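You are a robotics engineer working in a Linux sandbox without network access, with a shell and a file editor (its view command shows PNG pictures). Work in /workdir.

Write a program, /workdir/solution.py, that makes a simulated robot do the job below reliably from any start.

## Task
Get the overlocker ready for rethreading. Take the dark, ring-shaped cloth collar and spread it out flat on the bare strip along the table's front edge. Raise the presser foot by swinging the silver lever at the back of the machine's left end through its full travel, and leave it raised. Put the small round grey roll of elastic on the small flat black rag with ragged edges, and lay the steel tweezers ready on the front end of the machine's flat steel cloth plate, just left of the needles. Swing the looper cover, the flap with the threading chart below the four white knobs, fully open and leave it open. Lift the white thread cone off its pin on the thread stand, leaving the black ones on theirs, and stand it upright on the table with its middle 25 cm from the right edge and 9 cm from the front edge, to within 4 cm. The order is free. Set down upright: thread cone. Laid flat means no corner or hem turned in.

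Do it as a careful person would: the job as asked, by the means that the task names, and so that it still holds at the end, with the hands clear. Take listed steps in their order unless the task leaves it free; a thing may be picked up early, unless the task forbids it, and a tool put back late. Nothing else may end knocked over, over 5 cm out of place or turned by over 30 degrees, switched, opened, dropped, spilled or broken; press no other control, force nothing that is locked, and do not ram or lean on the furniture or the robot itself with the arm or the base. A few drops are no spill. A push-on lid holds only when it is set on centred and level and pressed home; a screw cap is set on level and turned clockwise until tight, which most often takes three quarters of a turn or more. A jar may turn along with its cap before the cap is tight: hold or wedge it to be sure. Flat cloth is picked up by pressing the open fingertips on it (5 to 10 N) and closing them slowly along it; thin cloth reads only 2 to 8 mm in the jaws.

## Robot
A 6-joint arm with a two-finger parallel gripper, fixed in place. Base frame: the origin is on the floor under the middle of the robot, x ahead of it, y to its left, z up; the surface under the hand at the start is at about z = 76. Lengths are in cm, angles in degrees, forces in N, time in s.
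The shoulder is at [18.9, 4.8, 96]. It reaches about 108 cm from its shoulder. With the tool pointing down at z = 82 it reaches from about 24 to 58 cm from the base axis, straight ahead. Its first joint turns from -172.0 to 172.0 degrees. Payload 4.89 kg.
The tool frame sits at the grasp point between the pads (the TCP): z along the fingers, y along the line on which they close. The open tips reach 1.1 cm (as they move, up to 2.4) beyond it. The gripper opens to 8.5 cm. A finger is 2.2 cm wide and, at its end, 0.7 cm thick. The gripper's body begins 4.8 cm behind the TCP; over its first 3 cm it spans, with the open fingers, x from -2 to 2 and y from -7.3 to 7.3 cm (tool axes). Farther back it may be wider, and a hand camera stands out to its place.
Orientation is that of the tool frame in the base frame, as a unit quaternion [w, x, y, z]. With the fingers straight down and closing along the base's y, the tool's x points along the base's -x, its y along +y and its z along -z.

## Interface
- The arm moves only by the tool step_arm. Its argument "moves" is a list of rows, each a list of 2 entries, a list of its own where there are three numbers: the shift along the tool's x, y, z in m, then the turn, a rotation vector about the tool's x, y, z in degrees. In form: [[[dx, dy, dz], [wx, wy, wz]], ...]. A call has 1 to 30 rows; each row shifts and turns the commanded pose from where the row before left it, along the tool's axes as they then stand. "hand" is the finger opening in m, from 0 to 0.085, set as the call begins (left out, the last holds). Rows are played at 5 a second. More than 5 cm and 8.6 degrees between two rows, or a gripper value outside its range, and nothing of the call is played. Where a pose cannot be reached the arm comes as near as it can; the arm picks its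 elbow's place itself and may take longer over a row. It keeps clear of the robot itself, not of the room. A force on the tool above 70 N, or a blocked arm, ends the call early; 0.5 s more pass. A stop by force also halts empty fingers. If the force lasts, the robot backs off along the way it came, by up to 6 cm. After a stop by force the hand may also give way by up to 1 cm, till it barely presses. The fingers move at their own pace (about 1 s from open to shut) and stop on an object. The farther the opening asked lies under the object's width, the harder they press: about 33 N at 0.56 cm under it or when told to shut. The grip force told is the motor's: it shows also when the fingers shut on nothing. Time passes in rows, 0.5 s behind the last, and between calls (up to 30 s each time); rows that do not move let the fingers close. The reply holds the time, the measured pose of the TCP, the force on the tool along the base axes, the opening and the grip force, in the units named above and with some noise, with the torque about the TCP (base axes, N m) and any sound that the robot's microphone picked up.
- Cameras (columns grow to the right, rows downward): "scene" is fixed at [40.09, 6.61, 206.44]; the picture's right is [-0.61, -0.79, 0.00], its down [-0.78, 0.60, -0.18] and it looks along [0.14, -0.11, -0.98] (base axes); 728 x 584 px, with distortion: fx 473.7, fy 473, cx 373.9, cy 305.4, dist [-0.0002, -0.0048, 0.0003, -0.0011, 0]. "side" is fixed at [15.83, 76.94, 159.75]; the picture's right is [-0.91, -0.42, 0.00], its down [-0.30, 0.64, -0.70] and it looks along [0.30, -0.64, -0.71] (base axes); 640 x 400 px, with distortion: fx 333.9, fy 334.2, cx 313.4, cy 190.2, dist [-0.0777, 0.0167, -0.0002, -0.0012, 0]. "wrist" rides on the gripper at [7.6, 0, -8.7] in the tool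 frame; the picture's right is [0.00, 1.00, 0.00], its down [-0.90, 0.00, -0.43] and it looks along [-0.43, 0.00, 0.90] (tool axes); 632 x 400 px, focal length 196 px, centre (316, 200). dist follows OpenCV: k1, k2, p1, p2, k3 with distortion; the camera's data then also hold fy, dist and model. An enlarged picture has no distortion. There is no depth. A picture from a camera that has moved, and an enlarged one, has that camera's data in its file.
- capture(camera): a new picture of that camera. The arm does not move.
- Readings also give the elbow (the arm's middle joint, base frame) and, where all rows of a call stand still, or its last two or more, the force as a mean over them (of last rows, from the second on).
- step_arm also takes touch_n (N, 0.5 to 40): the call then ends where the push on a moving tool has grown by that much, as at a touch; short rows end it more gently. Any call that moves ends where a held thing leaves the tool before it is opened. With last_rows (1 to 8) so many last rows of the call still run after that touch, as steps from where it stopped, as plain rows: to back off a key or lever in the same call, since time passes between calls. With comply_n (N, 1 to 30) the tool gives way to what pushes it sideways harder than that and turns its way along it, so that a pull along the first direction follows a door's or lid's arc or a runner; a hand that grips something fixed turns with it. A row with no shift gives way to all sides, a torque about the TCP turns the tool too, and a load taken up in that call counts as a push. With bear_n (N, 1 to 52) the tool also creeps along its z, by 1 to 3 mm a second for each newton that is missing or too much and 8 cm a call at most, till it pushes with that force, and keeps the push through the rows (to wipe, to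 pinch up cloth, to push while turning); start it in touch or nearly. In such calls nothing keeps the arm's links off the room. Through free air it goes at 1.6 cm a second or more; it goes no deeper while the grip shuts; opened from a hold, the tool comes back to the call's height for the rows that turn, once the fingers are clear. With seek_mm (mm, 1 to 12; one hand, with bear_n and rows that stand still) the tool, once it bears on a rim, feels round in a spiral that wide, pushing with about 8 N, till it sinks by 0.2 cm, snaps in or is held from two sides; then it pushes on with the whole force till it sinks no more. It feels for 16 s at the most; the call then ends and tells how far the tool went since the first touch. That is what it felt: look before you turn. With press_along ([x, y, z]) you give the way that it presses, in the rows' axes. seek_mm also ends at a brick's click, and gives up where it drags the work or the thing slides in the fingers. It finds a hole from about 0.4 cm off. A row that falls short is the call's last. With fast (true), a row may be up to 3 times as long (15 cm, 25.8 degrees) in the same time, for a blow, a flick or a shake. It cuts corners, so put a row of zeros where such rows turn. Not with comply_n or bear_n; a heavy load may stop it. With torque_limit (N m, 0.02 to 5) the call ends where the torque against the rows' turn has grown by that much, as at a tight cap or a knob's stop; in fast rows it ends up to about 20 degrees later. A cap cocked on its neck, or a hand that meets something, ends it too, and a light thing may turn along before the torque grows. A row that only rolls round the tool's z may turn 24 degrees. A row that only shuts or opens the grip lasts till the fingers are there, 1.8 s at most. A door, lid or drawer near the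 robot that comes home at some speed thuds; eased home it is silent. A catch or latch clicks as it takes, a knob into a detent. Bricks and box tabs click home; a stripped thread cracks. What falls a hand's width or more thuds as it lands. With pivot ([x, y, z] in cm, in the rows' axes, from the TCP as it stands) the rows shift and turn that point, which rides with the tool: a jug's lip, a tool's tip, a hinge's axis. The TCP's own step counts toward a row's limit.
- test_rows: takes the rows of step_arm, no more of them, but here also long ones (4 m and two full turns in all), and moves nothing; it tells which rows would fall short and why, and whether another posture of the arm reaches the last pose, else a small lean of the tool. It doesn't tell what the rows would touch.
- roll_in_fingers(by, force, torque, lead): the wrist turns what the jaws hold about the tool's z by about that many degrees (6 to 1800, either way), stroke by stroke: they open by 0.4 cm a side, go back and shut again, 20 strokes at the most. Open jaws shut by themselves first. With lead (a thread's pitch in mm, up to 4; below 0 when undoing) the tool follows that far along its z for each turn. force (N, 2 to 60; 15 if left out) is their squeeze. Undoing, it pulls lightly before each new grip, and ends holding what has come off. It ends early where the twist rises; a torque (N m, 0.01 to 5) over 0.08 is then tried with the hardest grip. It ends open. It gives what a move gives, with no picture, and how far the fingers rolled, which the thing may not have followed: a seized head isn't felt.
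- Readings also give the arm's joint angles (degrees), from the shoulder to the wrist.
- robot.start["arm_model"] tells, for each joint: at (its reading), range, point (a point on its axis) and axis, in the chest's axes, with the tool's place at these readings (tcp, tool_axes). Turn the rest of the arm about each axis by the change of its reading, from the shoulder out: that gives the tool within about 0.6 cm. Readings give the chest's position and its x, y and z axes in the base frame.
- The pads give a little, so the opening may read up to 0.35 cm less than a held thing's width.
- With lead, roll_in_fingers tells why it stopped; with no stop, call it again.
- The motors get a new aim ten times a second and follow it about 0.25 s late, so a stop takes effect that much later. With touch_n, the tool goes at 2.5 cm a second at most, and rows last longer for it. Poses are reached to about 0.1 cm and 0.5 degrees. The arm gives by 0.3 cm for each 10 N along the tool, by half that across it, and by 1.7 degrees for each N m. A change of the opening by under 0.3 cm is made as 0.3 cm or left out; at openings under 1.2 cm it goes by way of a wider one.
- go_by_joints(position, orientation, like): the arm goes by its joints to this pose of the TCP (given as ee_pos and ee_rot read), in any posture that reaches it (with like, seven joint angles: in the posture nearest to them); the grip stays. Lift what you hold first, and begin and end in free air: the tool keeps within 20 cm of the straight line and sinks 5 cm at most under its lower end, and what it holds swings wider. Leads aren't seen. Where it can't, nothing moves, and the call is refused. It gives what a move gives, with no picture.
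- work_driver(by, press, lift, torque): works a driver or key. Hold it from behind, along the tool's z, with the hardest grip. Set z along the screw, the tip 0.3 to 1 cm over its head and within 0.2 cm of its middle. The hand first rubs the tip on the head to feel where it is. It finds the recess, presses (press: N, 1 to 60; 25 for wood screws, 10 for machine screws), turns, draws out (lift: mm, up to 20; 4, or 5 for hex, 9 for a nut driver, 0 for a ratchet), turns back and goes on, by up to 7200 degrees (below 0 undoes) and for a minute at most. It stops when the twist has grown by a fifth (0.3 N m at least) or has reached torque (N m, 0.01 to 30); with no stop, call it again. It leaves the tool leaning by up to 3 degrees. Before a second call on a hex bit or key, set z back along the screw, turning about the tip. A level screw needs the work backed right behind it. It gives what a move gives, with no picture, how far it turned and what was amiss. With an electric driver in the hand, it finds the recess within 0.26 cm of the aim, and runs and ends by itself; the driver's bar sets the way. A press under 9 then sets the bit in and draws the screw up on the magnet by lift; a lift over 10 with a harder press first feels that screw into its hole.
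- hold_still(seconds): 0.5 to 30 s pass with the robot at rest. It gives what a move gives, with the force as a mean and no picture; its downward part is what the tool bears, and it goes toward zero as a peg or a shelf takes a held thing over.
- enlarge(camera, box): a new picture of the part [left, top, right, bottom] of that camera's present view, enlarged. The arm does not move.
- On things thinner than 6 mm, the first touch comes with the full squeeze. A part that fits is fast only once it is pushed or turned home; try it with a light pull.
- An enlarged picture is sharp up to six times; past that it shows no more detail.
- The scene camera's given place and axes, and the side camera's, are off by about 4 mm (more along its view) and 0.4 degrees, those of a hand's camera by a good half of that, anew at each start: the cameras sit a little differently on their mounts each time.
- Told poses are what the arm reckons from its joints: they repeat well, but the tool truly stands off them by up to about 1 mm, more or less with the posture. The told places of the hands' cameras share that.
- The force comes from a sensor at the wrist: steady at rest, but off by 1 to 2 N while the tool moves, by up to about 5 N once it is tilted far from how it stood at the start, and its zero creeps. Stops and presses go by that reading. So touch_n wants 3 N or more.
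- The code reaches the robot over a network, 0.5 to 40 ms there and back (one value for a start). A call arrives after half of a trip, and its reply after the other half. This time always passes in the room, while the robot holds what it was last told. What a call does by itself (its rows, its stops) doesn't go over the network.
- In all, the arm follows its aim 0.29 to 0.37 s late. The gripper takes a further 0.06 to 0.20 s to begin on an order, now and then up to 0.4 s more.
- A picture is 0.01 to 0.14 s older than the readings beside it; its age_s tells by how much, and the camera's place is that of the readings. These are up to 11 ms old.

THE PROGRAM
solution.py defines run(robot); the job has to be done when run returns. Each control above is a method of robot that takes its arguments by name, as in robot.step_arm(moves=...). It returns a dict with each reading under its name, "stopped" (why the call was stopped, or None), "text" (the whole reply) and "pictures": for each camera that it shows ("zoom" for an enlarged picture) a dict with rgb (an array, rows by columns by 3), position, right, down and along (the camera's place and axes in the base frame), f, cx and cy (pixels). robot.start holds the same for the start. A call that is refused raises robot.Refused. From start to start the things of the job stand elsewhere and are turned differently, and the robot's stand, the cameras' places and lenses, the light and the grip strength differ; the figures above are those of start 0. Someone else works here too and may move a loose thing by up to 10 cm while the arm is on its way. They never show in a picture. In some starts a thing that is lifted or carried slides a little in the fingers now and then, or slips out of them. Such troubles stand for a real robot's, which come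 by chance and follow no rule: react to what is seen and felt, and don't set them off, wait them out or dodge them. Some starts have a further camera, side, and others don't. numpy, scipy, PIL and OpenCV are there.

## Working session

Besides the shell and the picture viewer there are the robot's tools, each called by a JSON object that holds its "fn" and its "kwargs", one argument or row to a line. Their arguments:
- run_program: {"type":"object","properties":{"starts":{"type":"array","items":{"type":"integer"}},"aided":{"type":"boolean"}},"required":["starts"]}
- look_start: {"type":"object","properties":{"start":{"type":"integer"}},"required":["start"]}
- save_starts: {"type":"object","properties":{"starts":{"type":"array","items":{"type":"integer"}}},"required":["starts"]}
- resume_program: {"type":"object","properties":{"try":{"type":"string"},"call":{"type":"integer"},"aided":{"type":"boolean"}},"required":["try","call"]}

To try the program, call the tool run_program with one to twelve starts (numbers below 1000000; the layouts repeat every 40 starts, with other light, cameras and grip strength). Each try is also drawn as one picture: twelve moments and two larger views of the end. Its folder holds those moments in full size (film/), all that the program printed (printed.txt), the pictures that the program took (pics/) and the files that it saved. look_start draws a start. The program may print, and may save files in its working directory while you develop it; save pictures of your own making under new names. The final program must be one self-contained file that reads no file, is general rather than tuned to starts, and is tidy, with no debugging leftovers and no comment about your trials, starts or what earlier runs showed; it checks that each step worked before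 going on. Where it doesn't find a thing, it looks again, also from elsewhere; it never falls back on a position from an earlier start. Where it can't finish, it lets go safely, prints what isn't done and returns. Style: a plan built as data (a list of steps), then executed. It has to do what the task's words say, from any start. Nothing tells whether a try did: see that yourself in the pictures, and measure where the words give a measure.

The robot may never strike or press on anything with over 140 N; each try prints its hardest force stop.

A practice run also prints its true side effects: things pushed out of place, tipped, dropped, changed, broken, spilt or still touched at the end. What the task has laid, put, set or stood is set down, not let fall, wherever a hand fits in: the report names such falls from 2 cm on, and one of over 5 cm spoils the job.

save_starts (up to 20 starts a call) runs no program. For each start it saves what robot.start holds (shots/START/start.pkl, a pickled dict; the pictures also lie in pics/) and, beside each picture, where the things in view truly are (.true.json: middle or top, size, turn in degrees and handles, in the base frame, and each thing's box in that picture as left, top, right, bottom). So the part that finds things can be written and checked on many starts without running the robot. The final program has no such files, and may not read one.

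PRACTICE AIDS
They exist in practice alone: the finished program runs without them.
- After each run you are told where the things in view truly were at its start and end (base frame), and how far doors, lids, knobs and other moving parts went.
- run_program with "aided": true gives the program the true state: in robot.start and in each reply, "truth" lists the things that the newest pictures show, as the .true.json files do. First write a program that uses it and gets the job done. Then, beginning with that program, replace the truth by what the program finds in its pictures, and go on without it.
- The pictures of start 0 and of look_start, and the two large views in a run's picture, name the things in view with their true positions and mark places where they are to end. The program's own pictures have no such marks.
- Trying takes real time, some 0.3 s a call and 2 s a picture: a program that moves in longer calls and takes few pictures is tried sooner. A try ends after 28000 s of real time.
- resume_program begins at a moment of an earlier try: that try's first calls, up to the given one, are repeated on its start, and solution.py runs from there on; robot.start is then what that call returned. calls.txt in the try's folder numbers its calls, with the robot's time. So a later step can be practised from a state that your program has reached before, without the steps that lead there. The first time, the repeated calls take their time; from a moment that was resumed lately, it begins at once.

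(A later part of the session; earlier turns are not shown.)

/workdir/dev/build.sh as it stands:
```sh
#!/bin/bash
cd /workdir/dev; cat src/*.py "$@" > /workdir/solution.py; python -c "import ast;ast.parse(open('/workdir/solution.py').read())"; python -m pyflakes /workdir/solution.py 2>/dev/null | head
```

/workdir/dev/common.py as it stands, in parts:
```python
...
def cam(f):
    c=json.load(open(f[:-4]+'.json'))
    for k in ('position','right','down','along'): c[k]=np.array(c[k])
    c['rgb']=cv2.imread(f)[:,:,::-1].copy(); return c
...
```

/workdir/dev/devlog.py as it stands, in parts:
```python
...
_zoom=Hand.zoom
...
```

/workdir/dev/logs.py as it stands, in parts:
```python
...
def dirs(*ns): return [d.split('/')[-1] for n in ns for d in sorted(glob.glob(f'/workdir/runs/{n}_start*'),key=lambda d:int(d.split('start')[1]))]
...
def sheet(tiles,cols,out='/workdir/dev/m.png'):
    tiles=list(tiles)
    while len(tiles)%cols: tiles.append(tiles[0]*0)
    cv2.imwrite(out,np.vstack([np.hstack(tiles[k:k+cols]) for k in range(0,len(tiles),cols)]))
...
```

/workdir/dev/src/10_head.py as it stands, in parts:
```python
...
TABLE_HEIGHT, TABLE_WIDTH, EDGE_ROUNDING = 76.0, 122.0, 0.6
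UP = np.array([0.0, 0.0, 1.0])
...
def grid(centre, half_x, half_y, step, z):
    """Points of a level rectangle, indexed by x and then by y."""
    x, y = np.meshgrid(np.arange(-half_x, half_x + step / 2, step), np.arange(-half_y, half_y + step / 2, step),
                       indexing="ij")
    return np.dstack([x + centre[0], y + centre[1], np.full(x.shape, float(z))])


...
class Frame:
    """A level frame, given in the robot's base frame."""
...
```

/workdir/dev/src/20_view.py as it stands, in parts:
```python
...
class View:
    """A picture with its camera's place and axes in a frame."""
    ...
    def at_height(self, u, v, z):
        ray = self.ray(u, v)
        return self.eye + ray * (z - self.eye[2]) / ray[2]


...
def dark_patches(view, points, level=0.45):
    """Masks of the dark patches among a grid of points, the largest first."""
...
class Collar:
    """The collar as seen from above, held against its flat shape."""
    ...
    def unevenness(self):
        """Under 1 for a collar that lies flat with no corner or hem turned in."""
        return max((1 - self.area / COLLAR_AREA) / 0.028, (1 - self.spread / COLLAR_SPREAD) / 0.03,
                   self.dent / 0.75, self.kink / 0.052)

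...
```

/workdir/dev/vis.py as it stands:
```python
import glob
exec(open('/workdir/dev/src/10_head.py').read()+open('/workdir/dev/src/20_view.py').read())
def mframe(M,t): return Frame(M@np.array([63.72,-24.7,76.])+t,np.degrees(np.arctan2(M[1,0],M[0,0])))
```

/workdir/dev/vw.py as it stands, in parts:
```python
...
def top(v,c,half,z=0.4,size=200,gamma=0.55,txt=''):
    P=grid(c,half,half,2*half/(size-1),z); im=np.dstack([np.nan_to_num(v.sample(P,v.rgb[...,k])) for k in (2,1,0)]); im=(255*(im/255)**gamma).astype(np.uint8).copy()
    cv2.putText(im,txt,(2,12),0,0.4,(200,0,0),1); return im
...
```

{"fn": "run_program", "kwargs": {
  "starts": [534,1003,1084,1034,1060]
}}

```text
start 534: the program ran to its end; ended at 14 s after 14 calls; force stops 0; side effects: none; picture: runs/061_start534/film.png
truly, at the start (base frame, cm): collar middle [63.3, -11.9, 80.2], its own corners [[61.8, -9.3, 76.1], [60.1, -16.4, 77.1], [66.8, -16.6, 82.6], [68.8, -7.6, 76.3]], 67% lying open; sewing table front top [35.5, -19.0, 76.0], turned -90.0 degrees; foot lifter lever middle [83.0, -15.2, 95.0], turned to -0.0 degrees (shut 0.0, open 40.0); elastic roll middle [47.8, -37.3, 76.6], turned -84.0 degrees; rag middle [60.2, -57.3, 76.2], its own corners [[58.2, -48.6, 76.1], [55.3, -63.9, 76.2], [65.9, -64.8, 76.1], [64.4, -50.1, 76.1]], 100% lying open; tweezers middle [57.2, -37.4, 76.4], turned -82.0 degrees; cloth plate top [66.0, -17.0, 82.5], turned -90.0 degrees; looper cover middle [66.7, -33.4, 84.5], turned to -0.0 degrees (shut 0.0, open 80.0); part-used thread cone middle [78.2, -67.4, 98.4], turned -30.0 degrees
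truly, at the end (base frame, cm): collar middle [63.3, -11.9, 80.2], its own corners [[61.8, -9.3, 76.1], [60.1, -16.4, 77.1], [66.8, -16.6, 82.6], [68.8, -7.6, 76.3]], 67% lying open; sewing table front top [35.5, -19.0, 76.0], turned -90.0 degrees; foot lifter lever middle [83.0, -15.2, 95.0], turned to -0.0 degrees (shut 0.0, open 40.0); elastic roll middle [47.8, -37.3, 76.6], turned -84.0 degrees; rag middle [60.2, -57.3, 76.2], its own corners [[58.2, -48.6, 76.1], [55.3, -63.9, 76.2], [65.9, -64.8, 76.1], [64.4, -50.1, 76.1]], 100% lying open; tweezers middle [57.2, -37.4, 76.4], turned -82.0 degrees; cloth plate top [66.0, -17.0, 82.5], turned -90.0 degrees; looper cover middle [66.7, -33.4, 84.5], turned to -0.0 degrees (shut 0.0, open 80.0); part-used thread cone middle [78.2, -67.4, 98.4], turned -30.0 degrees; lamp head middle [65.2, -22.2, 108.6], turned to 0.0 degrees (shut -50.0, open 50.0); left needle tension knob middle [65.8, -29.9, 93.7], turned to 0.0 degrees (shut -120.0, open 120.0); right needle tension knob middle [65.8, -33.1, 93.7], turned to 0.0 degrees (shut -120.0, open 120.0); upper looper tension knob middle [65.8, -36.3, 93.7], turned to 0.0 degrees (shut -120.0, open 120.0); lower looper tension knob middle [65.8, -39.5, 93.7], turned to 0.0 degrees (shut -120.0, open 120.0); lamp neck middle [74.7, -33.2, 105.2], turned to 0.0 degrees (shut -25.0, open 70.0); foot pressure screw middle [75.8, -21.0, 100.6], turned to 0.0 degrees (shut -180.0, open 180.0)
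truly, parts that move: foot lifter lever turns from 0 (shut) to 40 (open) degrees: -0 at the start, -0 to -0 on the way, -0 at the end; looper cover turns from 0 (shut) to 80 (open) degrees: -0 at the start, -0 to -0 on the way, -0 at the end; lamp head turns from -50 (shut) to 50 (open) degrees: 0 at the start, 0 to 0 on the way, 0 at the end; left needle tension knob turns from -120 (shut) to 120 (open) degrees: 0 at the start, 0 to 0 on the way, 0 at the end; right needle tension knob turns from -120 (shut) to 120 (open) degrees: 0 at the start, 0 to 0 on the way, 0 at the end; lamp neck turns from -25 (shut) to 70 (open) degrees: 0 at the start, 0 to 0 on the way, 0 at the end; upper looper tension knob turns from -120 (shut) to 120 (open) degrees: 0 at the start, 0 to 0 on the way, 0 at the end; lower looper tension knob turns from -120 (shut) to 120 (open) degrees: 0 at the start, 0 to 0 on the way, 0 at the end
corner in work frame [-41.55 -44.72   0.  ] 0.07 t 14.3
    find_table #0 ((0.30000000000000115), (21.649999999991383), None)
    find_table #0 ((63.9), None, None)
    find_table #0 ((0.30000000000000115), (21.949999999991366), (-79.75000000000288))

start 1003: the program ran to its end; ended at 15 s after 14 calls; force stops 0; side effects: none; picture: runs/061_start1003/film.png
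truly, at the start (base frame, cm): collar middle [53.1, 36.4, 80.2], its own corners [[50.2, 37.2, 76.1], [54.1, 30.9, 77.1], [59.0, 35.6, 82.6], [54.0, 43.4, 76.3]], 67% lying open; sewing table front top [38.5, 11.7, 76.0], turned -45.0 degrees; foot lifter lever middle [69.4, 48.0, 95.0], turned to -0.0 degrees (shut 0.0, open 40.0); elastic roll middle [59.7, -2.7, 76.6], turned -62.0 degrees; rag middle [83.1, 2.1, 76.2], its own corners [[75.5, 6.8, 76.1], [84.3, -6.0, 76.2], [92.5, 0.8, 76.1], [81.0, 10.2, 76.1]], 100% lying open; tweezers middle [61.1, 7.3, 76.4], turned 121.0 degrees; cloth plate top [58.7, 34.7, 82.5], turned -45.0 degrees; looper cover middle [70.7, 23.6, 84.5], turned to -0.0 degrees (shut 0.0, open 80.0); part-used thread cone middle [103.0, 7.7, 98.4], turned 15.0 degrees
truly, at the end (base frame, cm): collar middle [53.1, 36.4, 80.2], its own corners [[50.2, 37.2, 76.1], [54.1, 30.9, 77.1], [59.0, 35.6, 82.6], [54.0, 43.4, 76.3]], 67% lying open; sewing table front top [38.5, 11.7, 76.0], turned -45.0 degrees; foot lifter lever middle [69.4, 48.0, 95.0], turned to -0.0 degrees (shut 0.0, open 40.0); elastic roll middle [59.7, -2.7, 76.6], turned -62.0 degrees; rag middle [83.1, 2.1, 76.2], its own corners [[75.5, 6.8, 76.1], [84.3, -6.0, 76.2], [92.5, 0.8, 76.1], [81.0, 10.2, 76.1]], 100% lying open; tweezers middle [61.1, 7.3, 76.4], turned 121.0 degrees; cloth plate top [58.7, 34.7, 82.5], turned -45.0 degrees; looper cover middle [70.7, 23.6, 84.5], turned to -0.0 degrees (shut 0.0, open 80.0); part-used thread cone middle [103.0, 7.7, 98.4], turned 15.0 degrees; lamp head middle [61.8, 30.4, 108.6], turned to 0.0 degrees (shut -50.0, open 50.0); left needle tension knob middle [67.6, 25.4, 93.7], turned to 0.0 degrees (shut -120.0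, open 120.0); right needle tension knob middle [69.9, 23.1, 93.7], turned to 0.0 degrees (shut -120.0, open 120.0); upper looper tension knob middle [72.2, 20.9, 93.7], turned to 0.0 degrees (shut -120.0, open 120.0); lower looper tension knob middle [74.4, 18.6, 93.7], turned to 0.0 degrees (shut -120.0, open 120.0); lamp neck middle [76.2, 29.4, 105.2], turned to 0.0 degrees (shut -25.0, open 70.0); foot pressure screw middle [68.4, 38.8, 100.6], turned to 0.0 degrees (shut -180.0, open 180.0)
truly, parts that move: foot lifter lever turns from 0 (shut) to 40 (open) degrees: -0 at the start, -0 to -0 on the way, -0 at the end; looper cover turns from 0 (shut) to 80 (open) degrees: -0 at the start, -0 to -0 on the way, -0 at the end; lamp head turns from -50 (shut) to 50 (open) degrees: 0 at the start, 0 to 0 on the way, 0 at the end; left needle tension knob turns from -120 (shut) to 120 (open) degrees: 0 at the start, 0 to 0 on the way, 0 at the end; right needle tension knob turns from -120 (shut) to 120 (open) degrees: 0 at the start, 0 to 0 on the way, 0 at the end; upper looper tension knob turns from -120 (shut) to 120 (open) degrees: 0 at the start, 0 to 0 on the way, 0 at the end; lower looper tension knob turns from -120 (shut) to 120 (open) degrees: 0 at the start, 0 to 0 on the way, 0 at the end; lamp neck turns from -25 (shut) to 70 (open) degrees: 0 at the start, 0 to 0 on the way, 0 at the end
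corner in work frame [-41.46 -44.66   0.  ] -0.0 t 14.8
    find_table #0 ((45.0), (21.949999999991366), None)
    find_table #0 ((41.050000000000004), None, None)
    find_table #0 ((45.2), (22.149999999991355), (-79.5500000000029))

start 1084: the program ran to its end; ended at 16 s after 14 calls; force stops 0; side effects: none; picture: runs/061_start1084/film.png
truly, at the start (base frame, cm): collar middle [31.9, 57.6, 80.2], its own corners [[29.0, 58.3, 76.1], [32.9, 52.1, 77.1], [37.8, 56.8, 82.6], [32.8, 64.5, 76.3]], 67% lying open; sewing table front top [17.3, 32.9, 76.0], turned -45.0 degrees; foot lifter lever middle [48.2, 69.1, 95.0], turned to -0.0 degrees (shut 0.0, open 40.0); elastic roll middle [47.3, 29.6, 76.6], turned -126.0 degrees; rag middle [61.9, 23.3, 76.2], its own corners [[54.3, 28.0, 76.1], [63.1, 15.2, 76.2], [71.3, 22.0, 76.1], [59.8, 31.4, 76.1]], 100% lying open; tweezers middle [39.1, 22.3, 76.4], turned 28.0 degrees; cloth plate top [37.5, 55.9, 82.5], turned -45.0 degrees; looper cover middle [49.5, 44.8, 84.5], turned to -0.0 degrees (shut 0.0, open 80.0); part-used thread cone middle [81.7, 28.9, 98.4], turned 15.0 degrees; lamp head middle [40.6, 51.6, 108.6], turned to 0.0 degrees (shut -50.0, open 50.0); lamp neck middle [55.0, 50.6, 105.2], turned to 0.0 degrees (shut -25.0, open 70.0); left needle tension knob middle [46.4, 46.6, 93.7], turned to 0.0 degrees (shut -120.0, open 120.0); right needle tension knob middle [48.7, 44.3, 93.7], turned to 0.0 degrees (shut -120.0, open 120.0); upper looper tension knob middle [51.0, 42.1, 93.7], turned to 0.0 degrees (shut -120.0, open 120.0); foot pressure screw middle [47.2, 60.0, 100.6], turned to 0.0 degrees (shut -180.0, open 180.0); machine thread middle [62.0, 48.3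, 107.5]
truly, at the end (base frame, cm): collar middle [31.9, 57.6, 80.2], its own corners [[29.0, 58.3, 76.1], [32.9, 52.1, 77.1], [37.8, 56.8, 82.6], [32.8, 64.5, 76.3]], 67% lying open; sewing table front top [17.3, 32.9, 76.0], turned -45.0 degrees; foot lifter lever middle [48.2, 69.1, 95.0], turned to -0.0 degrees (shut 0.0, open 40.0); elastic roll middle [47.3, 29.6, 76.6], turned -126.0 degrees; rag middle [61.9, 23.3, 76.2], its own corners [[54.3, 28.0, 76.1], [63.1, 15.2, 76.2], [71.3, 22.0, 76.1], [59.8, 31.4, 76.1]], 100% lying open; tweezers middle [39.1, 22.3, 76.4], turned 28.0 degrees; cloth plate top [37.5, 55.9, 82.5], turned -45.0 degrees; looper cover middle [49.5, 44.8, 84.5], turned to -0.0 degrees (shut 0.0, open 80.0); part-used thread cone middle [81.7, 28.9, 98.4], turned 15.0 degrees; lamp head middle [40.6, 51.6, 108.6], turned to 0.0 degrees (shut -50.0, open 50.0); left needle tension knob middle [46.4, 46.6, 93.7], turned to 0.0 degrees (shut -120.0, open 120.0); right needle tension knob middle [48.7, 44.3, 93.7], turned to 0.0 degrees (shut -120.0, open 120.0); upper looper tension knob middle [51.0, 42.1, 93.7], turned to 0.0 degrees (shut -120.0, open 120.0); lower looper tension knob middle [53.2, 39.8, 93.7], turned to 0.0 degrees (shut -120.0, open 120.0); lamp neck middle [55.0, 50.6, 105.2], turned to 0.0 degrees (shut -25.0, open 70.0); foot pressure screw middle [47.2, 60.0, 100.6], turned to 0.0 degrees (shut -180.0, open 180.0)
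truly, parts that move: foot lifter lever turns from 0 (shut) to 40 (open) degrees: -0 at the start, -0 to -0 on the way, -0 at the end; looper cover turns from 0 (shut) to 80 (open) degrees: -0 at the start, -0 to -0 on the way, -0 at the end; lamp head turns from -50 (shut) to 50 (open) degrees: 0 at the start, 0 to 0 on the way, 0 at the end; lamp neck turns from -25 (shut) to 70 (open) degrees: 0 at the start, 0 to 0 on the way, 0 at the end; left needle tension knob turns from -120 (shut) to 120 (open) degrees: 0 at the start, 0 to 0 on the way, 0 at the end; right needle tension knob turns from -120 (shut) to 120 (open) degrees: 0 at the start, 0 to 0 on the way, 0 at the end; upper looper tension knob turns from -120 (shut) to 120 (open) degrees: 0 at the start, 0 to 0 on the way, 0 at the end; foot pressure screw turns from -180 (shut) to 180 (open) degrees: 0 at the start, 0 to 0 on the way, 0 at the end
corner in work frame [-41.79 -45.42   0.  ] 0.01 t 16.4
    find_table #0 ((45.0), (22.04999999999136), None)
    find_table #0 ((45.0), (22.849999999991315), None)
    find_table #0 ((45.0), (21.949999999991366), (-50.150000000004574))

start 1034: the program ran to its end; ended at 12 s after 11 calls; force stops 0; side effects: none; picture: runs/061_start1034/film.png
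truly, at the start (base frame, cm): collar middle [68.3, 3.1, 80.2], its own corners [[66.8, 5.7, 76.1], [65.1, -1.4, 77.1], [71.8, -1.6, 82.6], [73.8, 7.5, 76.3]], 67% lying open; sewing table front top [40.5, -4.0, 76.0], turned -90.0 degrees; foot lifter lever middle [88.0, -0.2, 95.0], turned to -0.0 degrees (shut 0.0, open 40.0); elastic roll middle [50.2, -17.0, 76.6], turned 117.0 degrees; rag middle [65.3, -42.3, 76.2], its own corners [[63.2, -33.6, 76.1], [60.4, -48.9, 76.2], [71.0, -49.8, 76.1], [69.4, -35.1, 76.1]], 100% lying open; tweezers middle [62.2, -22.4, 76.4], turned -82.0 degrees; cloth plate top [71.0, -2.0, 82.5], turned -90.0 degrees; looper cover middle [71.7, -18.3, 84.5], turned to -0.0 degrees (shut 0.0, open 80.0); part-used thread cone middle [83.2, -52.4, 98.4], turned -30.0 degrees; machine thread middle [75.8, -33.5, 106.5]; lamp head middle [70.2, -7.2, 108.6], turned to 0.0 degrees (shut -50.0, open 50.0); machine thread middle [79.2, -30.7, 106.5]; needle magnet middle [75.4, -31.5, 98.8], turned -70.0 degrees; lower looper tension knob middle [70.8, -24.5, 93.7], turned to 0.0 degrees (shut -120.0, open 120.0); upper looper tension knob middle [70.8, -21.3, 93.7], turned to 0.0 degrees (shut -120.0, open 120.0); lamp neck middle [79.7, -18.2, 105.2], turned to 0.0 degrees (shut -25.0, open 70.0)
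truly, at the end (base frame, cm): collar middle [68.3, 3.1, 80.2], its own corners [[66.8, 5.7, 76.1], [65.1, -1.4, 77.1], [71.8, -1.6, 82.6], [73.8, 7.5, 76.3]], 67% lying open; sewing table front top [40.5, -4.0, 76.0], turned -90.0 degrees; foot lifter lever middle [88.0, -0.2, 95.0], turned to -0.0 degrees (shut 0.0, open 40.0); elastic roll middle [50.2, -17.0, 76.6], turned 117.0 degrees; rag middle [65.3, -42.3, 76.2], its own corners [[63.2, -33.6, 76.1], [60.4, -48.9, 76.2], [71.0, -49.8, 76.1], [69.4, -35.1, 76.1]], 100% lying open; tweezers middle [62.2, -22.4, 76.4], turned -82.0 degrees; cloth plate top [71.0, -2.0, 82.5], turned -90.0 degrees; looper cover middle [71.7, -18.3, 84.5], turned to -0.0 degrees (shut 0.0, open 80.0); part-used thread cone middle [83.2, -52.4, 98.4], turned -30.0 degrees; lamp head middle [70.2, -7.2, 108.6], turned to 0.0 degrees (shut -50.0, open 50.0); left needle tension knob middle [70.8, -14.9, 93.7], turned to 0.0 degrees (shut -120.0, open 120.0); right needle tension knob middle [70.8, -18.1, 93.7], turned to 0.0 degrees (shut -120.0, open 120.0); upper looper tension knob middle [70.8, -21.3, 93.7], turned to 0.0 degrees (shut -120.0, open 120.0); lower looper tension knob middle [70.8, -24.5, 93.7], turned to 0.0 degrees (shut -120.0, open 120.0); lamp neck middle [79.7, -18.2, 105.2], turned to 0.0 degrees (shut -25.0, open 70.0); foot pressure screw middle [80.8, -6.0, 100.6], turned to 0.0 degrees (shut -180.0, open 180.0)
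truly, parts that move: foot lifter lever turns from 0 (shut) to 40 (open) degrees: -0 at the start, -0 to -0 on the way, -0 at the end; looper cover turns from 0 (shut) to 80 (open) degrees: -0 at the start, -0 to -0 on the way, -0 at the end; lamp head turns from -50 (shut) to 50 (open) degrees: 0 at the start, 0 to 0 on the way, 0 at the end; lower looper tension knob turns from -120 (shut) to 120 (open) degrees: 0 at the start, 0 to 0 on the way, 0 at the end; upper looper tension knob turns from -120 (shut) to 120 (open) degrees: 0 at the start, 0 to 0 on the way, 0 at the end; lamp neck turns from -25 (shut) to 70 (open) degrees: 0 at the start, 0 to 0 on the way, 0 at the end; needle bar slides from 0 (shut) to 20 (open) mm: 0 at the start, 0 to 0 on the way, 0 at the end; left needle tension knob turns from -120 (shut) to 120 (open) degrees: 0 at the start, 0 to 0 on the way, 0 at the end
corner in work frame [-41.71 -45.14   0.  ] 0.02 t 12.0
    find_table #0 ((0.05000000000000093), (26.949999999991082), (-64.95000000000373))

start 1060: the program ran to its end; ended at 15 s after 14 calls; force stops 0; side effects: none; picture: runs/061_start1060/film.png
truly, at the start (base frame, cm): collar middle [63.3, 28.1, 80.2], its own corners [[61.8, 30.7, 76.1], [60.2, 23.6, 77.1], [66.8, 23.4, 82.6], [68.8, 32.4, 76.3]], 67% lying open; sewing table front top [35.5, 21.0, 76.0], turned -90.0 degrees; foot lifter lever middle [83.0, 24.8, 95.0], turned to -0.0 degrees (shut 0.0, open 40.0); elastic roll middle [50.2, 7.3, 76.6], turned -3.0 degrees; rag middle [60.3, -17.3, 76.2], its own corners [[58.2, -8.6, 76.1], [55.3, -23.9, 76.2], [65.9, -24.8, 76.1], [64.4, -10.1, 76.1]], 100% lying open; tweezers middle [41.9, 7.7, 76.4], turned 72.0 degrees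; cloth plate top [66.0, 23.0, 82.5], turned -90.0 degrees; looper cover middle [66.7, 6.6, 84.5], turned to -0.0 degrees (shut 0.0, open 80.0); part-used thread cone middle [78.2, -27.4, 98.4], turned -30.0 degrees; machine thread middle [70.8, -8.5, 106.5]; machine thread middle [74.2, -5.7, 106.5]; needle magnet middle [70.4, -6.5, 98.8], turned -70.0 degrees; lamp button middle [76.7, -5.3, 100.9], slid to -0.0 (shut 0.0, open 0.2); machine thread middle [78.0, 0.3, 107.5]; lower looper tension knob middle [65.8, 0.5, 93.7], turned to 0.0 degrees (shut -120.0, open 120.0); upper looper tension knob middle [65.8, 3.7, 93.7], turned to 0.0 degrees (shut -120.0, open 120.0)
truly, at the end (base frame, cm): collar middle [63.3, 28.1, 80.2], its own corners [[61.8, 30.7, 76.1], [60.2, 23.6, 77.1], [66.8, 23.4, 82.6], [68.8, 32.4, 76.3]], 67% lying open; sewing table front top [35.5, 21.0, 76.0], turned -90.0 degrees; foot lifter lever middle [83.0, 24.8, 95.0], turned to -0.0 degrees (shut 0.0, open 40.0); elastic roll middle [50.2, 7.3, 76.6], turned -3.0 degrees; rag middle [60.3, -17.3, 76.2], its own corners [[58.2, -8.6, 76.1], [55.3, -23.9, 76.2], [65.9, -24.8, 76.1], [64.4, -10.1, 76.1]], 100% lying open; tweezers middle [41.9, 7.7, 76.4], turned 72.0 degrees; cloth plate top [66.0, 23.0, 82.5], turned -90.0 degrees; looper cover middle [66.7, 6.6, 84.5], turned to -0.0 degrees (shut 0.0, open 80.0); part-used thread cone middle [78.2, -27.4, 98.4], turned -30.0 degrees; lamp head middle [65.2, 17.8, 108.6], turned to 0.0 degrees (shut -50.0, open 50.0); left needle tension knob middle [65.8, 10.1, 93.7], turned to 0.0 degrees (shut -120.0, open 120.0); right needle tension knob middle [65.8, 6.9, 93.7], turned to 0.0 degrees (shut -120.0, open 120.0); upper looper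 tension knob middle [65.8, 3.7, 93.7], turned to 0.0 degrees (shut -120.0, open 120.0); lower looper tension knob middle [65.8, 0.5, 93.7], turned to 0.0 degrees (shut -120.0, open 120.0); lamp neck middle [74.7, 6.8, 105.2], turned to 0.0 degrees (shut -25.0, open 70.0); foot pressure screw middle [75.8, 19.0, 100.6], turned to 0.0 degrees (shut -180.0, open 180.0)
truly, parts that move: foot lifter lever turns from 0 (shut) to 40 (open) degrees: -0 at the start, -0 to -0 on the way, -0 at the end; looper cover turns from 0 (shut) to 80 (open) degrees: -0 at the start, -0 to -0 on the way, -0 at the end; lamp button slides from 0 (shut) to 2 (open) mm: -0 at the start, -0 to -0 on the way, -0 at the end; lower looper tension knob turns from -120 (shut) to 120 (open) degrees: 0 at the start, 0 to 0 on the way, 0 at the end; upper looper tension knob turns from -120 (shut) to 120 (open) degrees: 0 at the start, 0 to 0 on the way, 0 at the end; tweezers arm turns from 0 (shut) to 4 (open) degrees: -0 at the start, -0 to -0 on the way, -0 at the end; needle bar slides from 0 (shut) to 20 (open) mm: 0 at the start, 0 to 0 on the way, 0 at the end; lamp head turns from -50 (shut) to 50 (open) degrees: 0 at the start, 0 to 0 on the way, 0 at the end
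corner in work frame [-41.77 -45.28   0.  ] 0.1 t 15.5
    find_table #0 ((-0.9999999999999991), None, None)
    find_table #0 ((-0.2999999999999994), (22.649999999991326), None)
    find_table #0 ((8.881784197001252e-16), (21.849999999991372), (-39.950000000005154))
```

```bash
cd /workdir/dev; ./build.sh; cat > lastcollar.py <<'E'
from vw import *
from common import cam
import sys
T=[]
for d in dirs(*sys.argv[1:]):
    fs=sorted(glob.glob(f'/workdir/runs/{d}/pics/*_zoom.png'))
    for f in fs[::-1][:40]:
        c=cam(f)
        if c['along'][2]>-0.8: continue
        v=View(c,Frame(TABLE_HEIGHT*UP)); ctr=v.at_height(v.rgb.shape[1]/2,v.rgb.shape[0]/2,0.4)
        P=grid(ctr,14,14,0.1,0.4); ms=dark_patches(v,P)
        if not ms: continue
        m=ms[0]; a=m.sum()*0.01; h=ndimage.binary_fill_holes(m).sum()*0.01-a
        if 110<a<150 and h>22:
            C=Collar(m,P); T.append(top(v,C.middle,12,size=255,gamma=0.45,txt='%s a%.0f s%.0f d%.1f U%.2f'%(d[-3:],C.area,C.spread,C.dent,C.unevenness()))); break
sheet(T,5)
E
python lastcollar.py 060 047
```

```text
(no output)
```

View /workdir/dev/m.png

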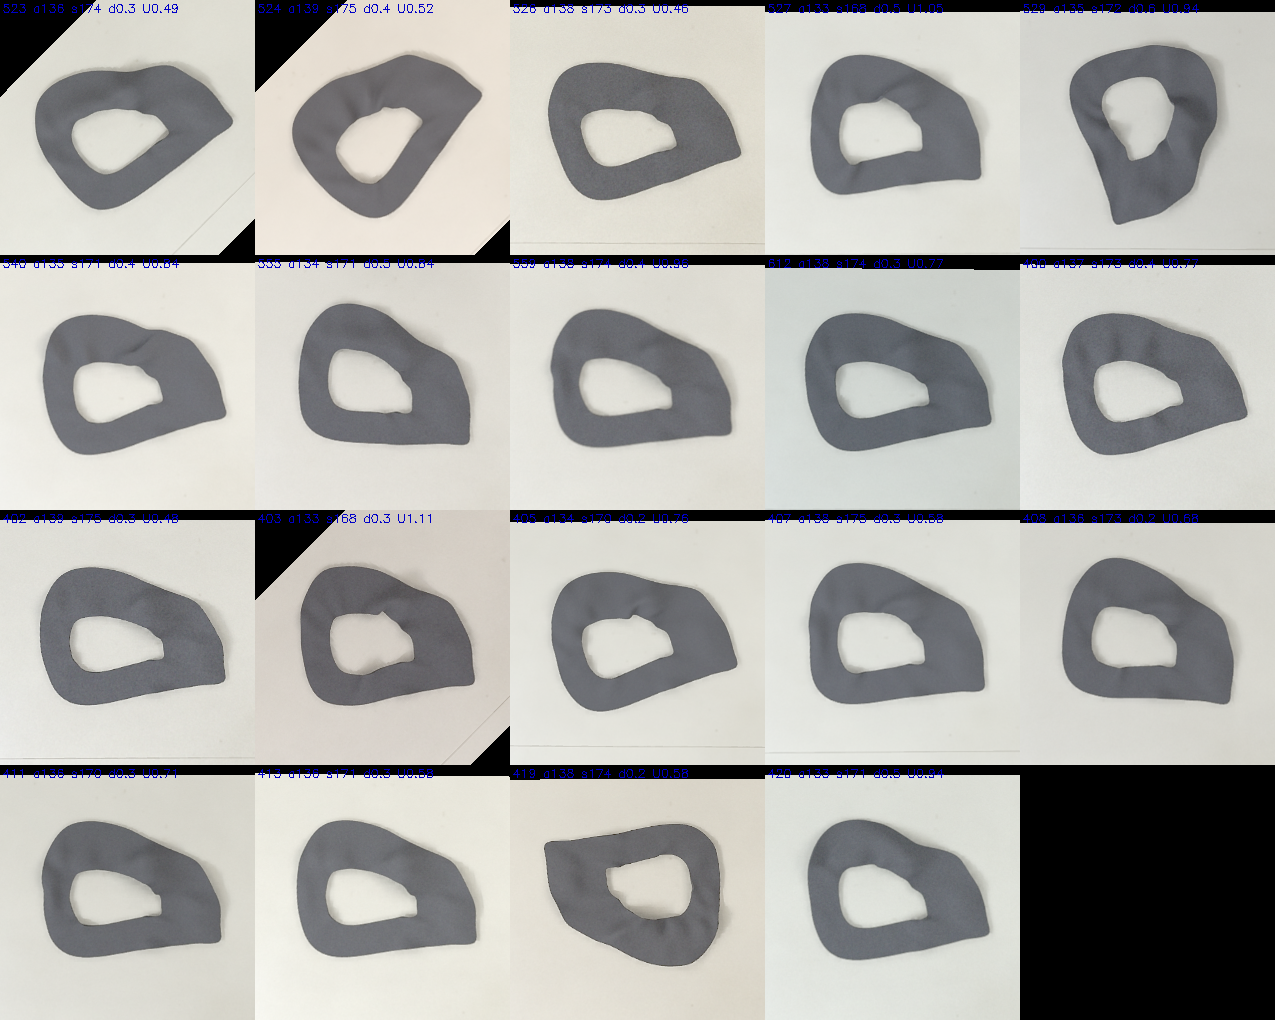

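```bash
cd /workdir && dev/build.sh && wc -l solution.py && awk 'length>120' solution.py | head && python -m pyflakes solution.py 2>&1 | head; sed -n 1,330p solution.py
```

```text
1476 solution.py
python3.13: No module named pyflakes
"""Gets an overlocker ready for rethreading.

Lengths are in cm and angles in degrees. The work frame stands on the table top under the middle of the
machine's row of knobs: x points into the table, y to the left and z up.
"""
from collections import Counter, namedtuple

import cv2
import numpy as np
from scipy import ndimage, optimize
from scipy.spatial.transform import Rotation

TABLE_HEIGHT, TABLE_WIDTH, EDGE_ROUNDING = 76.0, 122.0, 0.6
UP = np.array([0.0, 0.0, 1.0])

# The gripper and its camera, in the tool frame.
CAMERA_PLACE = np.array([7.6, 0.0, -8.7])
CAMERA_AXES = np.array([[0.0, 1.0, 0.0], [-0.9015, 0.0, -0.4327], [-0.4327, 0.0, 0.9015]])
FULL_OPENING, HALF_WIDTH, WRIST_LENGTH = 8.5, 7.3, 24.0
CRUISE_HEIGHT = 20.0

# How far down the wrist camera sees (as a slope from its axis) before the fingers come into view.
ABOVE_FINGERS = 0.07

# The arm's first axis in the base frame, and how far from it the downward hand works.
ARM_AXIS, NEAREST, FARTHEST = np.array([6.0, 0.0, 0.0]), 29.0, 80.0

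# The build of the machine, in the work frame.
KNOB_HEIGHT, KNOB_PITCH = 17.65, 3.2
PLATE_HEIGHT, PLATE_FRONT, PLATE_MIDDLE = 6.5, -2.2, np.array([2.3, 18.0, 6.5])
LEVER_PIVOT, LEVER_TRAVEL = np.array([19.4, 15.7, 19.0]), 40.0
COVER_HINGE, COVER_TRAVEL = np.array([2.7, -2.1, 1.7]), 80.0
UNDER_GUIDE = np.array([10.2, -23.1, 12.6])

# The sizes of the loose things.
ROLL_RADIUS, ROLL_HEIGHT = 2.0, 1.2
TWEEZERS_LENGTH, TWEEZERS_HEIGHT = 13.7, 0.8
CONE_RADIUS, CONE_HEIGHT, CONE_WIDTHS, CONE_GRIP, PIN_HEIGHT = 2.05, 12.8, (3.3, 4.7), 8.0, 14.7

# The flat collar: its area without and with the hole, and its outlines. The first point of the hem is its one sharp
# corner; x points to the narrow end of the ring and y to its bowed side.
COLLAR_AREA, COLLAR_SPREAD = 137.0, 173.0
COLLAR_HEM = np.array([[-10.0, -4.1], [-2.7, -4.8], [3.0, -5.8], [5.0, -5.2], [6.4, -3.2], [6.8, 1.7], [6.0, 5.2],
                       [4.5, 6.7], [1.5, 7.3], [-1.5, 6.6], [-7.9, 3.7], [-9.7, 0.0]])
COLLAR_HOLE = np.array([[-4.4, -1.6], [2.3, -2.8], [3.5, -2.0], [4.1, 0.8], [3.5, 2.3], [1.3, 2.7], [-3.3, 1.5],
                        [-4.4, 0.0]])

# Places on the table, from its front right corner.
CONE_GOAL, COLLAR_GOAL, STRIP_DEPTH = np.array([9.0, 25.0, 0.0]), np.array([13.5, 93.0, 0.0]), 27.0


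class Trouble(Exception):
    """An attempt at a step went wrong."""


class Knock(Trouble):
    """The arm ran into something."""


# ---------------------------------------------------------------------------------------------- geometry

def vec(*values):
    return np.array(values, float)


def unit(v):
    return np.asarray(v, float) / np.linalg.norm(v)


def heading(azimuth):
    """The level unit vector (or vectors) of an azimuth."""
    a = np.radians(azimuth)
    return np.stack([np.cos(a), np.sin(a), np.zeros_like(a)], -1)


def azimuth_of(v):
    return float(np.degrees(np.arctan2(v[1], v[0])))


def turn_about(axis, angle):
    return Rotation.from_rotvec(unit(axis) * np.radians(angle)).as_matrix()


def tool_axes(z, x):
    z = unit(z)
    x = unit(x - z * (x @ z))
    return np.c_[x, np.cross(z, x), z]


def lean(azimuth, tilt):
    """The fingers tilted from straight down toward an azimuth, closing level, with the camera behind them."""
    ahead, t = heading(azimuth), np.radians(tilt)
    return tool_axes(ahead * np.sin(t) - UP * np.cos(t), -ahead * np.cos(t) - UP * np.sin(t))


def upright(closing):
    """The fingers straight down, closing along a level direction, with the least turn of the wrist."""
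    return lean((azimuth_of(closing) + 180) % 180 - 90, 0)


def tip_reach(opening):
    """How far the fingertips stand beyond the grasp point."""
    return float(np.interp(opening, [0, 2, 3.5, 5, 7, 8.5], [2.4, 2.38, 2.3, 2.1, 1.65, 1.1]))


def room_for_hand(points):
    """How far the upright hand, low over points of the table, could still go toward the machine."""
    return np.interp(points[..., 1], [-24, -18, -12, 4, 8], [3, -0.5, -5.3, -5.3, -9]) - points[..., 0]


def is_open_table(points):
    """Whether points lie in front of the machine or beside it."""
    return room_for_hand(points) > -7


def grid(centre, half_x, half_y, step, z):
    """Points of a level rectangle, indexed by x and then by y."""
    x, y = np.meshgrid(np.arange(-half_x, half_x + step / 2, step), np.arange(-half_y, half_y + step / 2, step),
                       indexing="ij")
    return np.dstack([x + centre[0], y + centre[1], np.full(x.shape, float(z))])


def disc(diameter):
    return cv2.getStructuringElement(cv2.MORPH_ELLIPSE, (int(diameter) | 1,) * 2)


def smoothed(loop, width):
    return ndimage.gaussian_filter1d(loop, width, axis=0, mode="wrap")


def resampled(loop, step):
    """A closed line through some points, as points an even step apart."""
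    loop = np.vstack([loop, loop[:1]])
    run = np.append(0, np.cumsum(np.linalg.norm(np.diff(loop, axis=0), axis=1)))
    return np.column_stack([np.interp(np.arange(0, run[-1], step), run, values) for values in loop.T])


def outward_normals(loop, width):
    tangents = np.roll(smoothed(loop, width), -1, 0) - np.roll(smoothed(loop, width), 1, 0)
    normals = np.cross(tangents, UP) / (np.linalg.norm(tangents, axis=1, keepdims=True) + 1e-9)
    return normals * np.sign(np.sum(normals * (loop - loop.mean(0))))


def peak(score):
    return np.unravel_index(np.nanargmax(score), score.shape)


def polish(score, start, steps):
    """The arguments near a start for which a score is highest, and that score."""
    simplex = np.asarray(start, float) + np.vstack([np.zeros(len(steps)), np.diag(steps)])
    best = optimize.minimize(lambda v: -score(v), simplex[0], method="Nelder-Mead",
                             options=dict(initial_simplex=simplex, xatol=0.01, fatol=1e-4))
    return best.x, -best.fun


class Frame:
    """A level frame, given in the robot's base frame."""

    def __init__(self, origin, azimuth=0.0):
        self.origin, self.azimuth, self.axes = np.asarray(origin, float), azimuth, turn_about(UP, azimuth)

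    def from_base(self, point):
        return (np.asarray(point, float) - self.origin) @ self.axes

    def to_base(self, point):
        return self.axes @ point + self.origin

    def child(self, origin, azimuth):
        return Frame(self.to_base(origin), self.azimuth + azimuth)


DOWN = lean(0, 0)


# ---------------------------------------------------------------------------------------------- pictures

class View:
    """A picture with its camera's place and axes in a frame."""

    def __init__(self, picture, frame, offset=(0.0, 0.0, 0.0), lowest=np.inf):
        axes = np.array([picture["right"], picture["down"], picture["along"]], float)
        self.eye = frame.from_base(np.asarray(picture["position"], float) + np.asarray(offset) @ axes)
        self.axes = axes @ frame.axes
        self.focal = vec(picture["f"], picture.get("fy", picture["f"]))
        self.centre = vec(picture["cx"], picture["cy"])
        self.distortion = picture.get("dist")
        self.lowest = lowest
        self.rgb = np.asarray(picture["rgb"], np.float32)
        self.tone = np.log(self.rgb.mean(2) + 10)

    def sample(self, points, image=None):
        """What the picture (its log brightness by default) shows at points; NaN where they are out of view."""
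        local = (np.asarray(points, float) - self.eye) @ self.axes.T
        depth = np.maximum(local[..., 2], 1e-3)
        x, y = local[..., 0] / depth, local[..., 1] / depth
        hidden = ~(y <= self.lowest)
        if self.distortion is not None:
            k1, k2, p1, p2, k3 = self.distortion
            r = x * x + y * y
            gain = 1 + k1 * r + k2 * r * r + k3 * r ** 3
            hidden |= r > 2
            x, y = (x * gain + 2 * p1 * x * y + p2 * (r + 2 * x * x),
                    y * gain + p1 * (r + 2 * y * y) + 2 * p2 * x * y)
        u, v = (np.where(hidden, -9, c + f * w) for c, f, w in zip(self.centre, self.focal, (x, y)))
        image = self.tone if image is None else image
        return ndimage.map_coordinates(image, [v.ravel(), u.ravel()], order=1, cval=np.nan).reshape(u.shape)

    def ray(self, u, v):
        return unit(np.append((vec(u, v) - self.centre) / self.focal, 1) @ self.axes)

    def at_height(self, u, v, z):
        ray = self.ray(u, v)
        return self.eye + ray * (z - self.eye[2]) / ray[2]


def crossing(eyes, rays):
    """The point nearest to some rays."""
    across = [np.eye(3) - np.outer(ray, ray) for ray in rays]
    return np.linalg.solve(sum(across), sum(m @ eye for m, eye in zip(across, eyes)))


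def camera_offset(picture):
    """How far the wrist camera stands off its told place (right, down, along), from the open fingertips."""
    gap_depth, edge_depth, edge_slope = 12.3, 11.7, 0.158
    xs, ys = np.arange(-0.5, 0.5, 0.001), np.arange(0.02, 0.36, 0.001)
    u, v = np.meshgrid(picture["cx"] + picture["f"] * xs, picture["cy"] + picture["f"] * ys)
    grey = ndimage.map_coordinates(picture["rgb"].mean(2), [v, u], order=1, mode="nearest")
    dark = cv2.morphologyEx((grey < 0.65 * np.median(grey[:100])).astype(np.uint8), cv2.MORPH_OPEN, np.ones((15, 15)))
    inner, top = [], []
    for side in (1, -1):
        finger = dark[:, ::side][:, :300]
        row = np.argmax(finger.sum(1) > 30)
        columns = np.flatnonzero(finger[row:row + 140].sum(0) > 10)
        if not len(columns):
            return None
        inner.append(xs[::side][columns[-1]])
        top.append(ys[row])
    depth = FULL_OPENING / (inner[1] - inner[0])
    along = gap_depth - depth
    offset = vec(-np.mean(inner) * depth, edge_slope * edge_depth - np.mean(top) * (edge_depth - along), along)
    return offset if abs(top[0] - top[1]) < 0.015 and np.all(np.abs(offset) < [1.0, 1.0, 1.8]) else None


def find_table(view):
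    """The table's azimuth and the distances of its front and right edge in a view; None for an edge not seen."""
    step = 0.25
    points = grid((30, -10), 80, 120, step, 0)
    tone = cv2.GaussianBlur(view.sample(points, np.log(view.rgb.min(2) + 8)), (0, 0), 1.2)
    gx, gy = (np.nan_to_num(g) / step for g in np.gradient(tone))
    strength = np.hypot(gx, gy)
    edge = strength > 0.15
    points, weight, facing = points[edge], np.minimum(strength[edge], 0.5), np.degrees(np.arctan2(gy, gx))[edge]
    bins = np.arange(-130, 130, 0.1)
    places = bins[:-1] + 0.05

    def faces(azimuth):
        return np.cos(np.radians(facing - azimuth)) > 0.97

    def longest_edge(azimuth, allowed, among=True):
        chosen = faces(azimuth) & among
        lengths = np.histogram(points[chosen] @ heading(azimuth), bins, weights=weight[chosen])[0]
        lengths = ndimage.gaussian_filter1d(lengths, 3) * allowed * step * step / 0.05
        return lengths.max(), azimuth, places[lengths.argmax()]

    near = (places > 8) & (places < 45)
    azimuth = max(longest_edge(a, near) for a in np.arange(-80.0, 80.0))[1]
    length, azimuth, front = max(longest_edge(azimuth + a, near) for a in np.arange(-1, 1, 0.05))
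    depth = points @ heading(azimuth) - front

    # The right edge lies where a table of the known width takes in nearly all that shows of the front edge.
    along = np.sort(points[faces(azimuth) & (np.abs(depth) < 0.6)] @ heading(azimuth + 90))
    taken_in = np.searchsorted(along, places + TABLE_WIDTH) - np.searchsorted(along, places)
    side_length, _, right = longest_edge(azimuth + 90, taken_in > 0.9 * taken_in.max(), (depth > 1) & (depth < 45))
    return azimuth, front if length > 30 else None, right - EDGE_ROUNDING if side_length > 18 else None


def find_knobs(view):
    """The rays to the brass dots of the four knobs, from right to left, or None."""
    rgb = cv2.GaussianBlur(view.rgb, (0, 0), 1.0)
    warmth = np.log((rgb[..., 0] + 10) / (rgb[..., 2] + 10))
    warmth = cv2.morphologyEx(warmth, cv2.MORPH_TOPHAT, disc(25))
    count, _, stats, centres = cv2.connectedComponentsWithStats((warmth > 0.3).astype(np.uint8))
    pixels = [centres[i] for i in range(1, count) if 12 < stats[i, 4] < 400 and stats[i, 2:4].max() < 28]
    places = np.array([view.at_height(*pixel, KNOB_HEIGHT) for pixel in pixels])
    rows = []
    for first in places:
        for last in places:
            if last[1] - first[1] > 7 and abs(np.linalg.norm(last - first) - 3 * KNOB_PITCH) < 0.8:
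                misses = np.linalg.norm(np.linspace(first, last, 4)[:, None] - places, axis=2)
                rows.append((misses.min(1).max(), tuple(misses.argmin(1))))
    if not rows or min(rows)[0] > 0.25:
        return None
    return [view.ray(*pixels[i]) for i in min(rows)[1]]


def dark_patches(view, points, level=0.45):
    """Masks of the dark patches among a grid of points, the largest first."""
    grey = view.sample(points, view.rgb.mean(2))
    if np.isnan(grey).all():
        return []
    labels, count = ndimage.label(grey < level * np.nanpercentile(grey, 75))
    sizes = np.bincount(labels.ravel())[1:]
    return [labels == i + 1 for i in np.argsort(-sizes)[:min(count, 6)]]


def is_cut_off(mask, view, points):
    """Whether a patch runs out of the grid or out of the view."""
    seen = ndimage.binary_erosion(~np.isnan(view.sample(points)), iterations=2)
    return bool((mask & ~seen).any())


def find_rag(view, centre, half):
    """The middle of a small black patch that lies free on the table, or None."""
    step = 0.2
    points = grid(centre, half, 1.5 * half, step, 0.2)
    for mask in dark_patches(view, points):
        whole = ndimage.binary_fill_holes(cv2.morphologyEx(mask.astype(np.uint8), cv2.MORPH_CLOSE, disc(5)))
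        inside = ndimage.distance_transform_edt(whole) * step
        solid = (whole.sum() - mask.sum()) * step ** 2 < 22
        if 60 < whole.sum() * step ** 2 < 220 and inside.max() > 3 and solid and not is_cut_off(mask, view, points):
            return points[inside > 0.8 * inside.max()].mean(0) * [1, 1, 0]
    return None


def find_roll(view, centre, half, floor=0.0):
    """The place of the roll, known by its rim and the pale ring on its top, or None."""
    spokes = heading(np.arange(0.0, 360.0, 15.0))

    def likeness(places):
        hub, ring, top, beyond = (view.sample(places[..., None, :] + spokes * r) for r in (1.15, 1.5, 1.82, 2.5))
```

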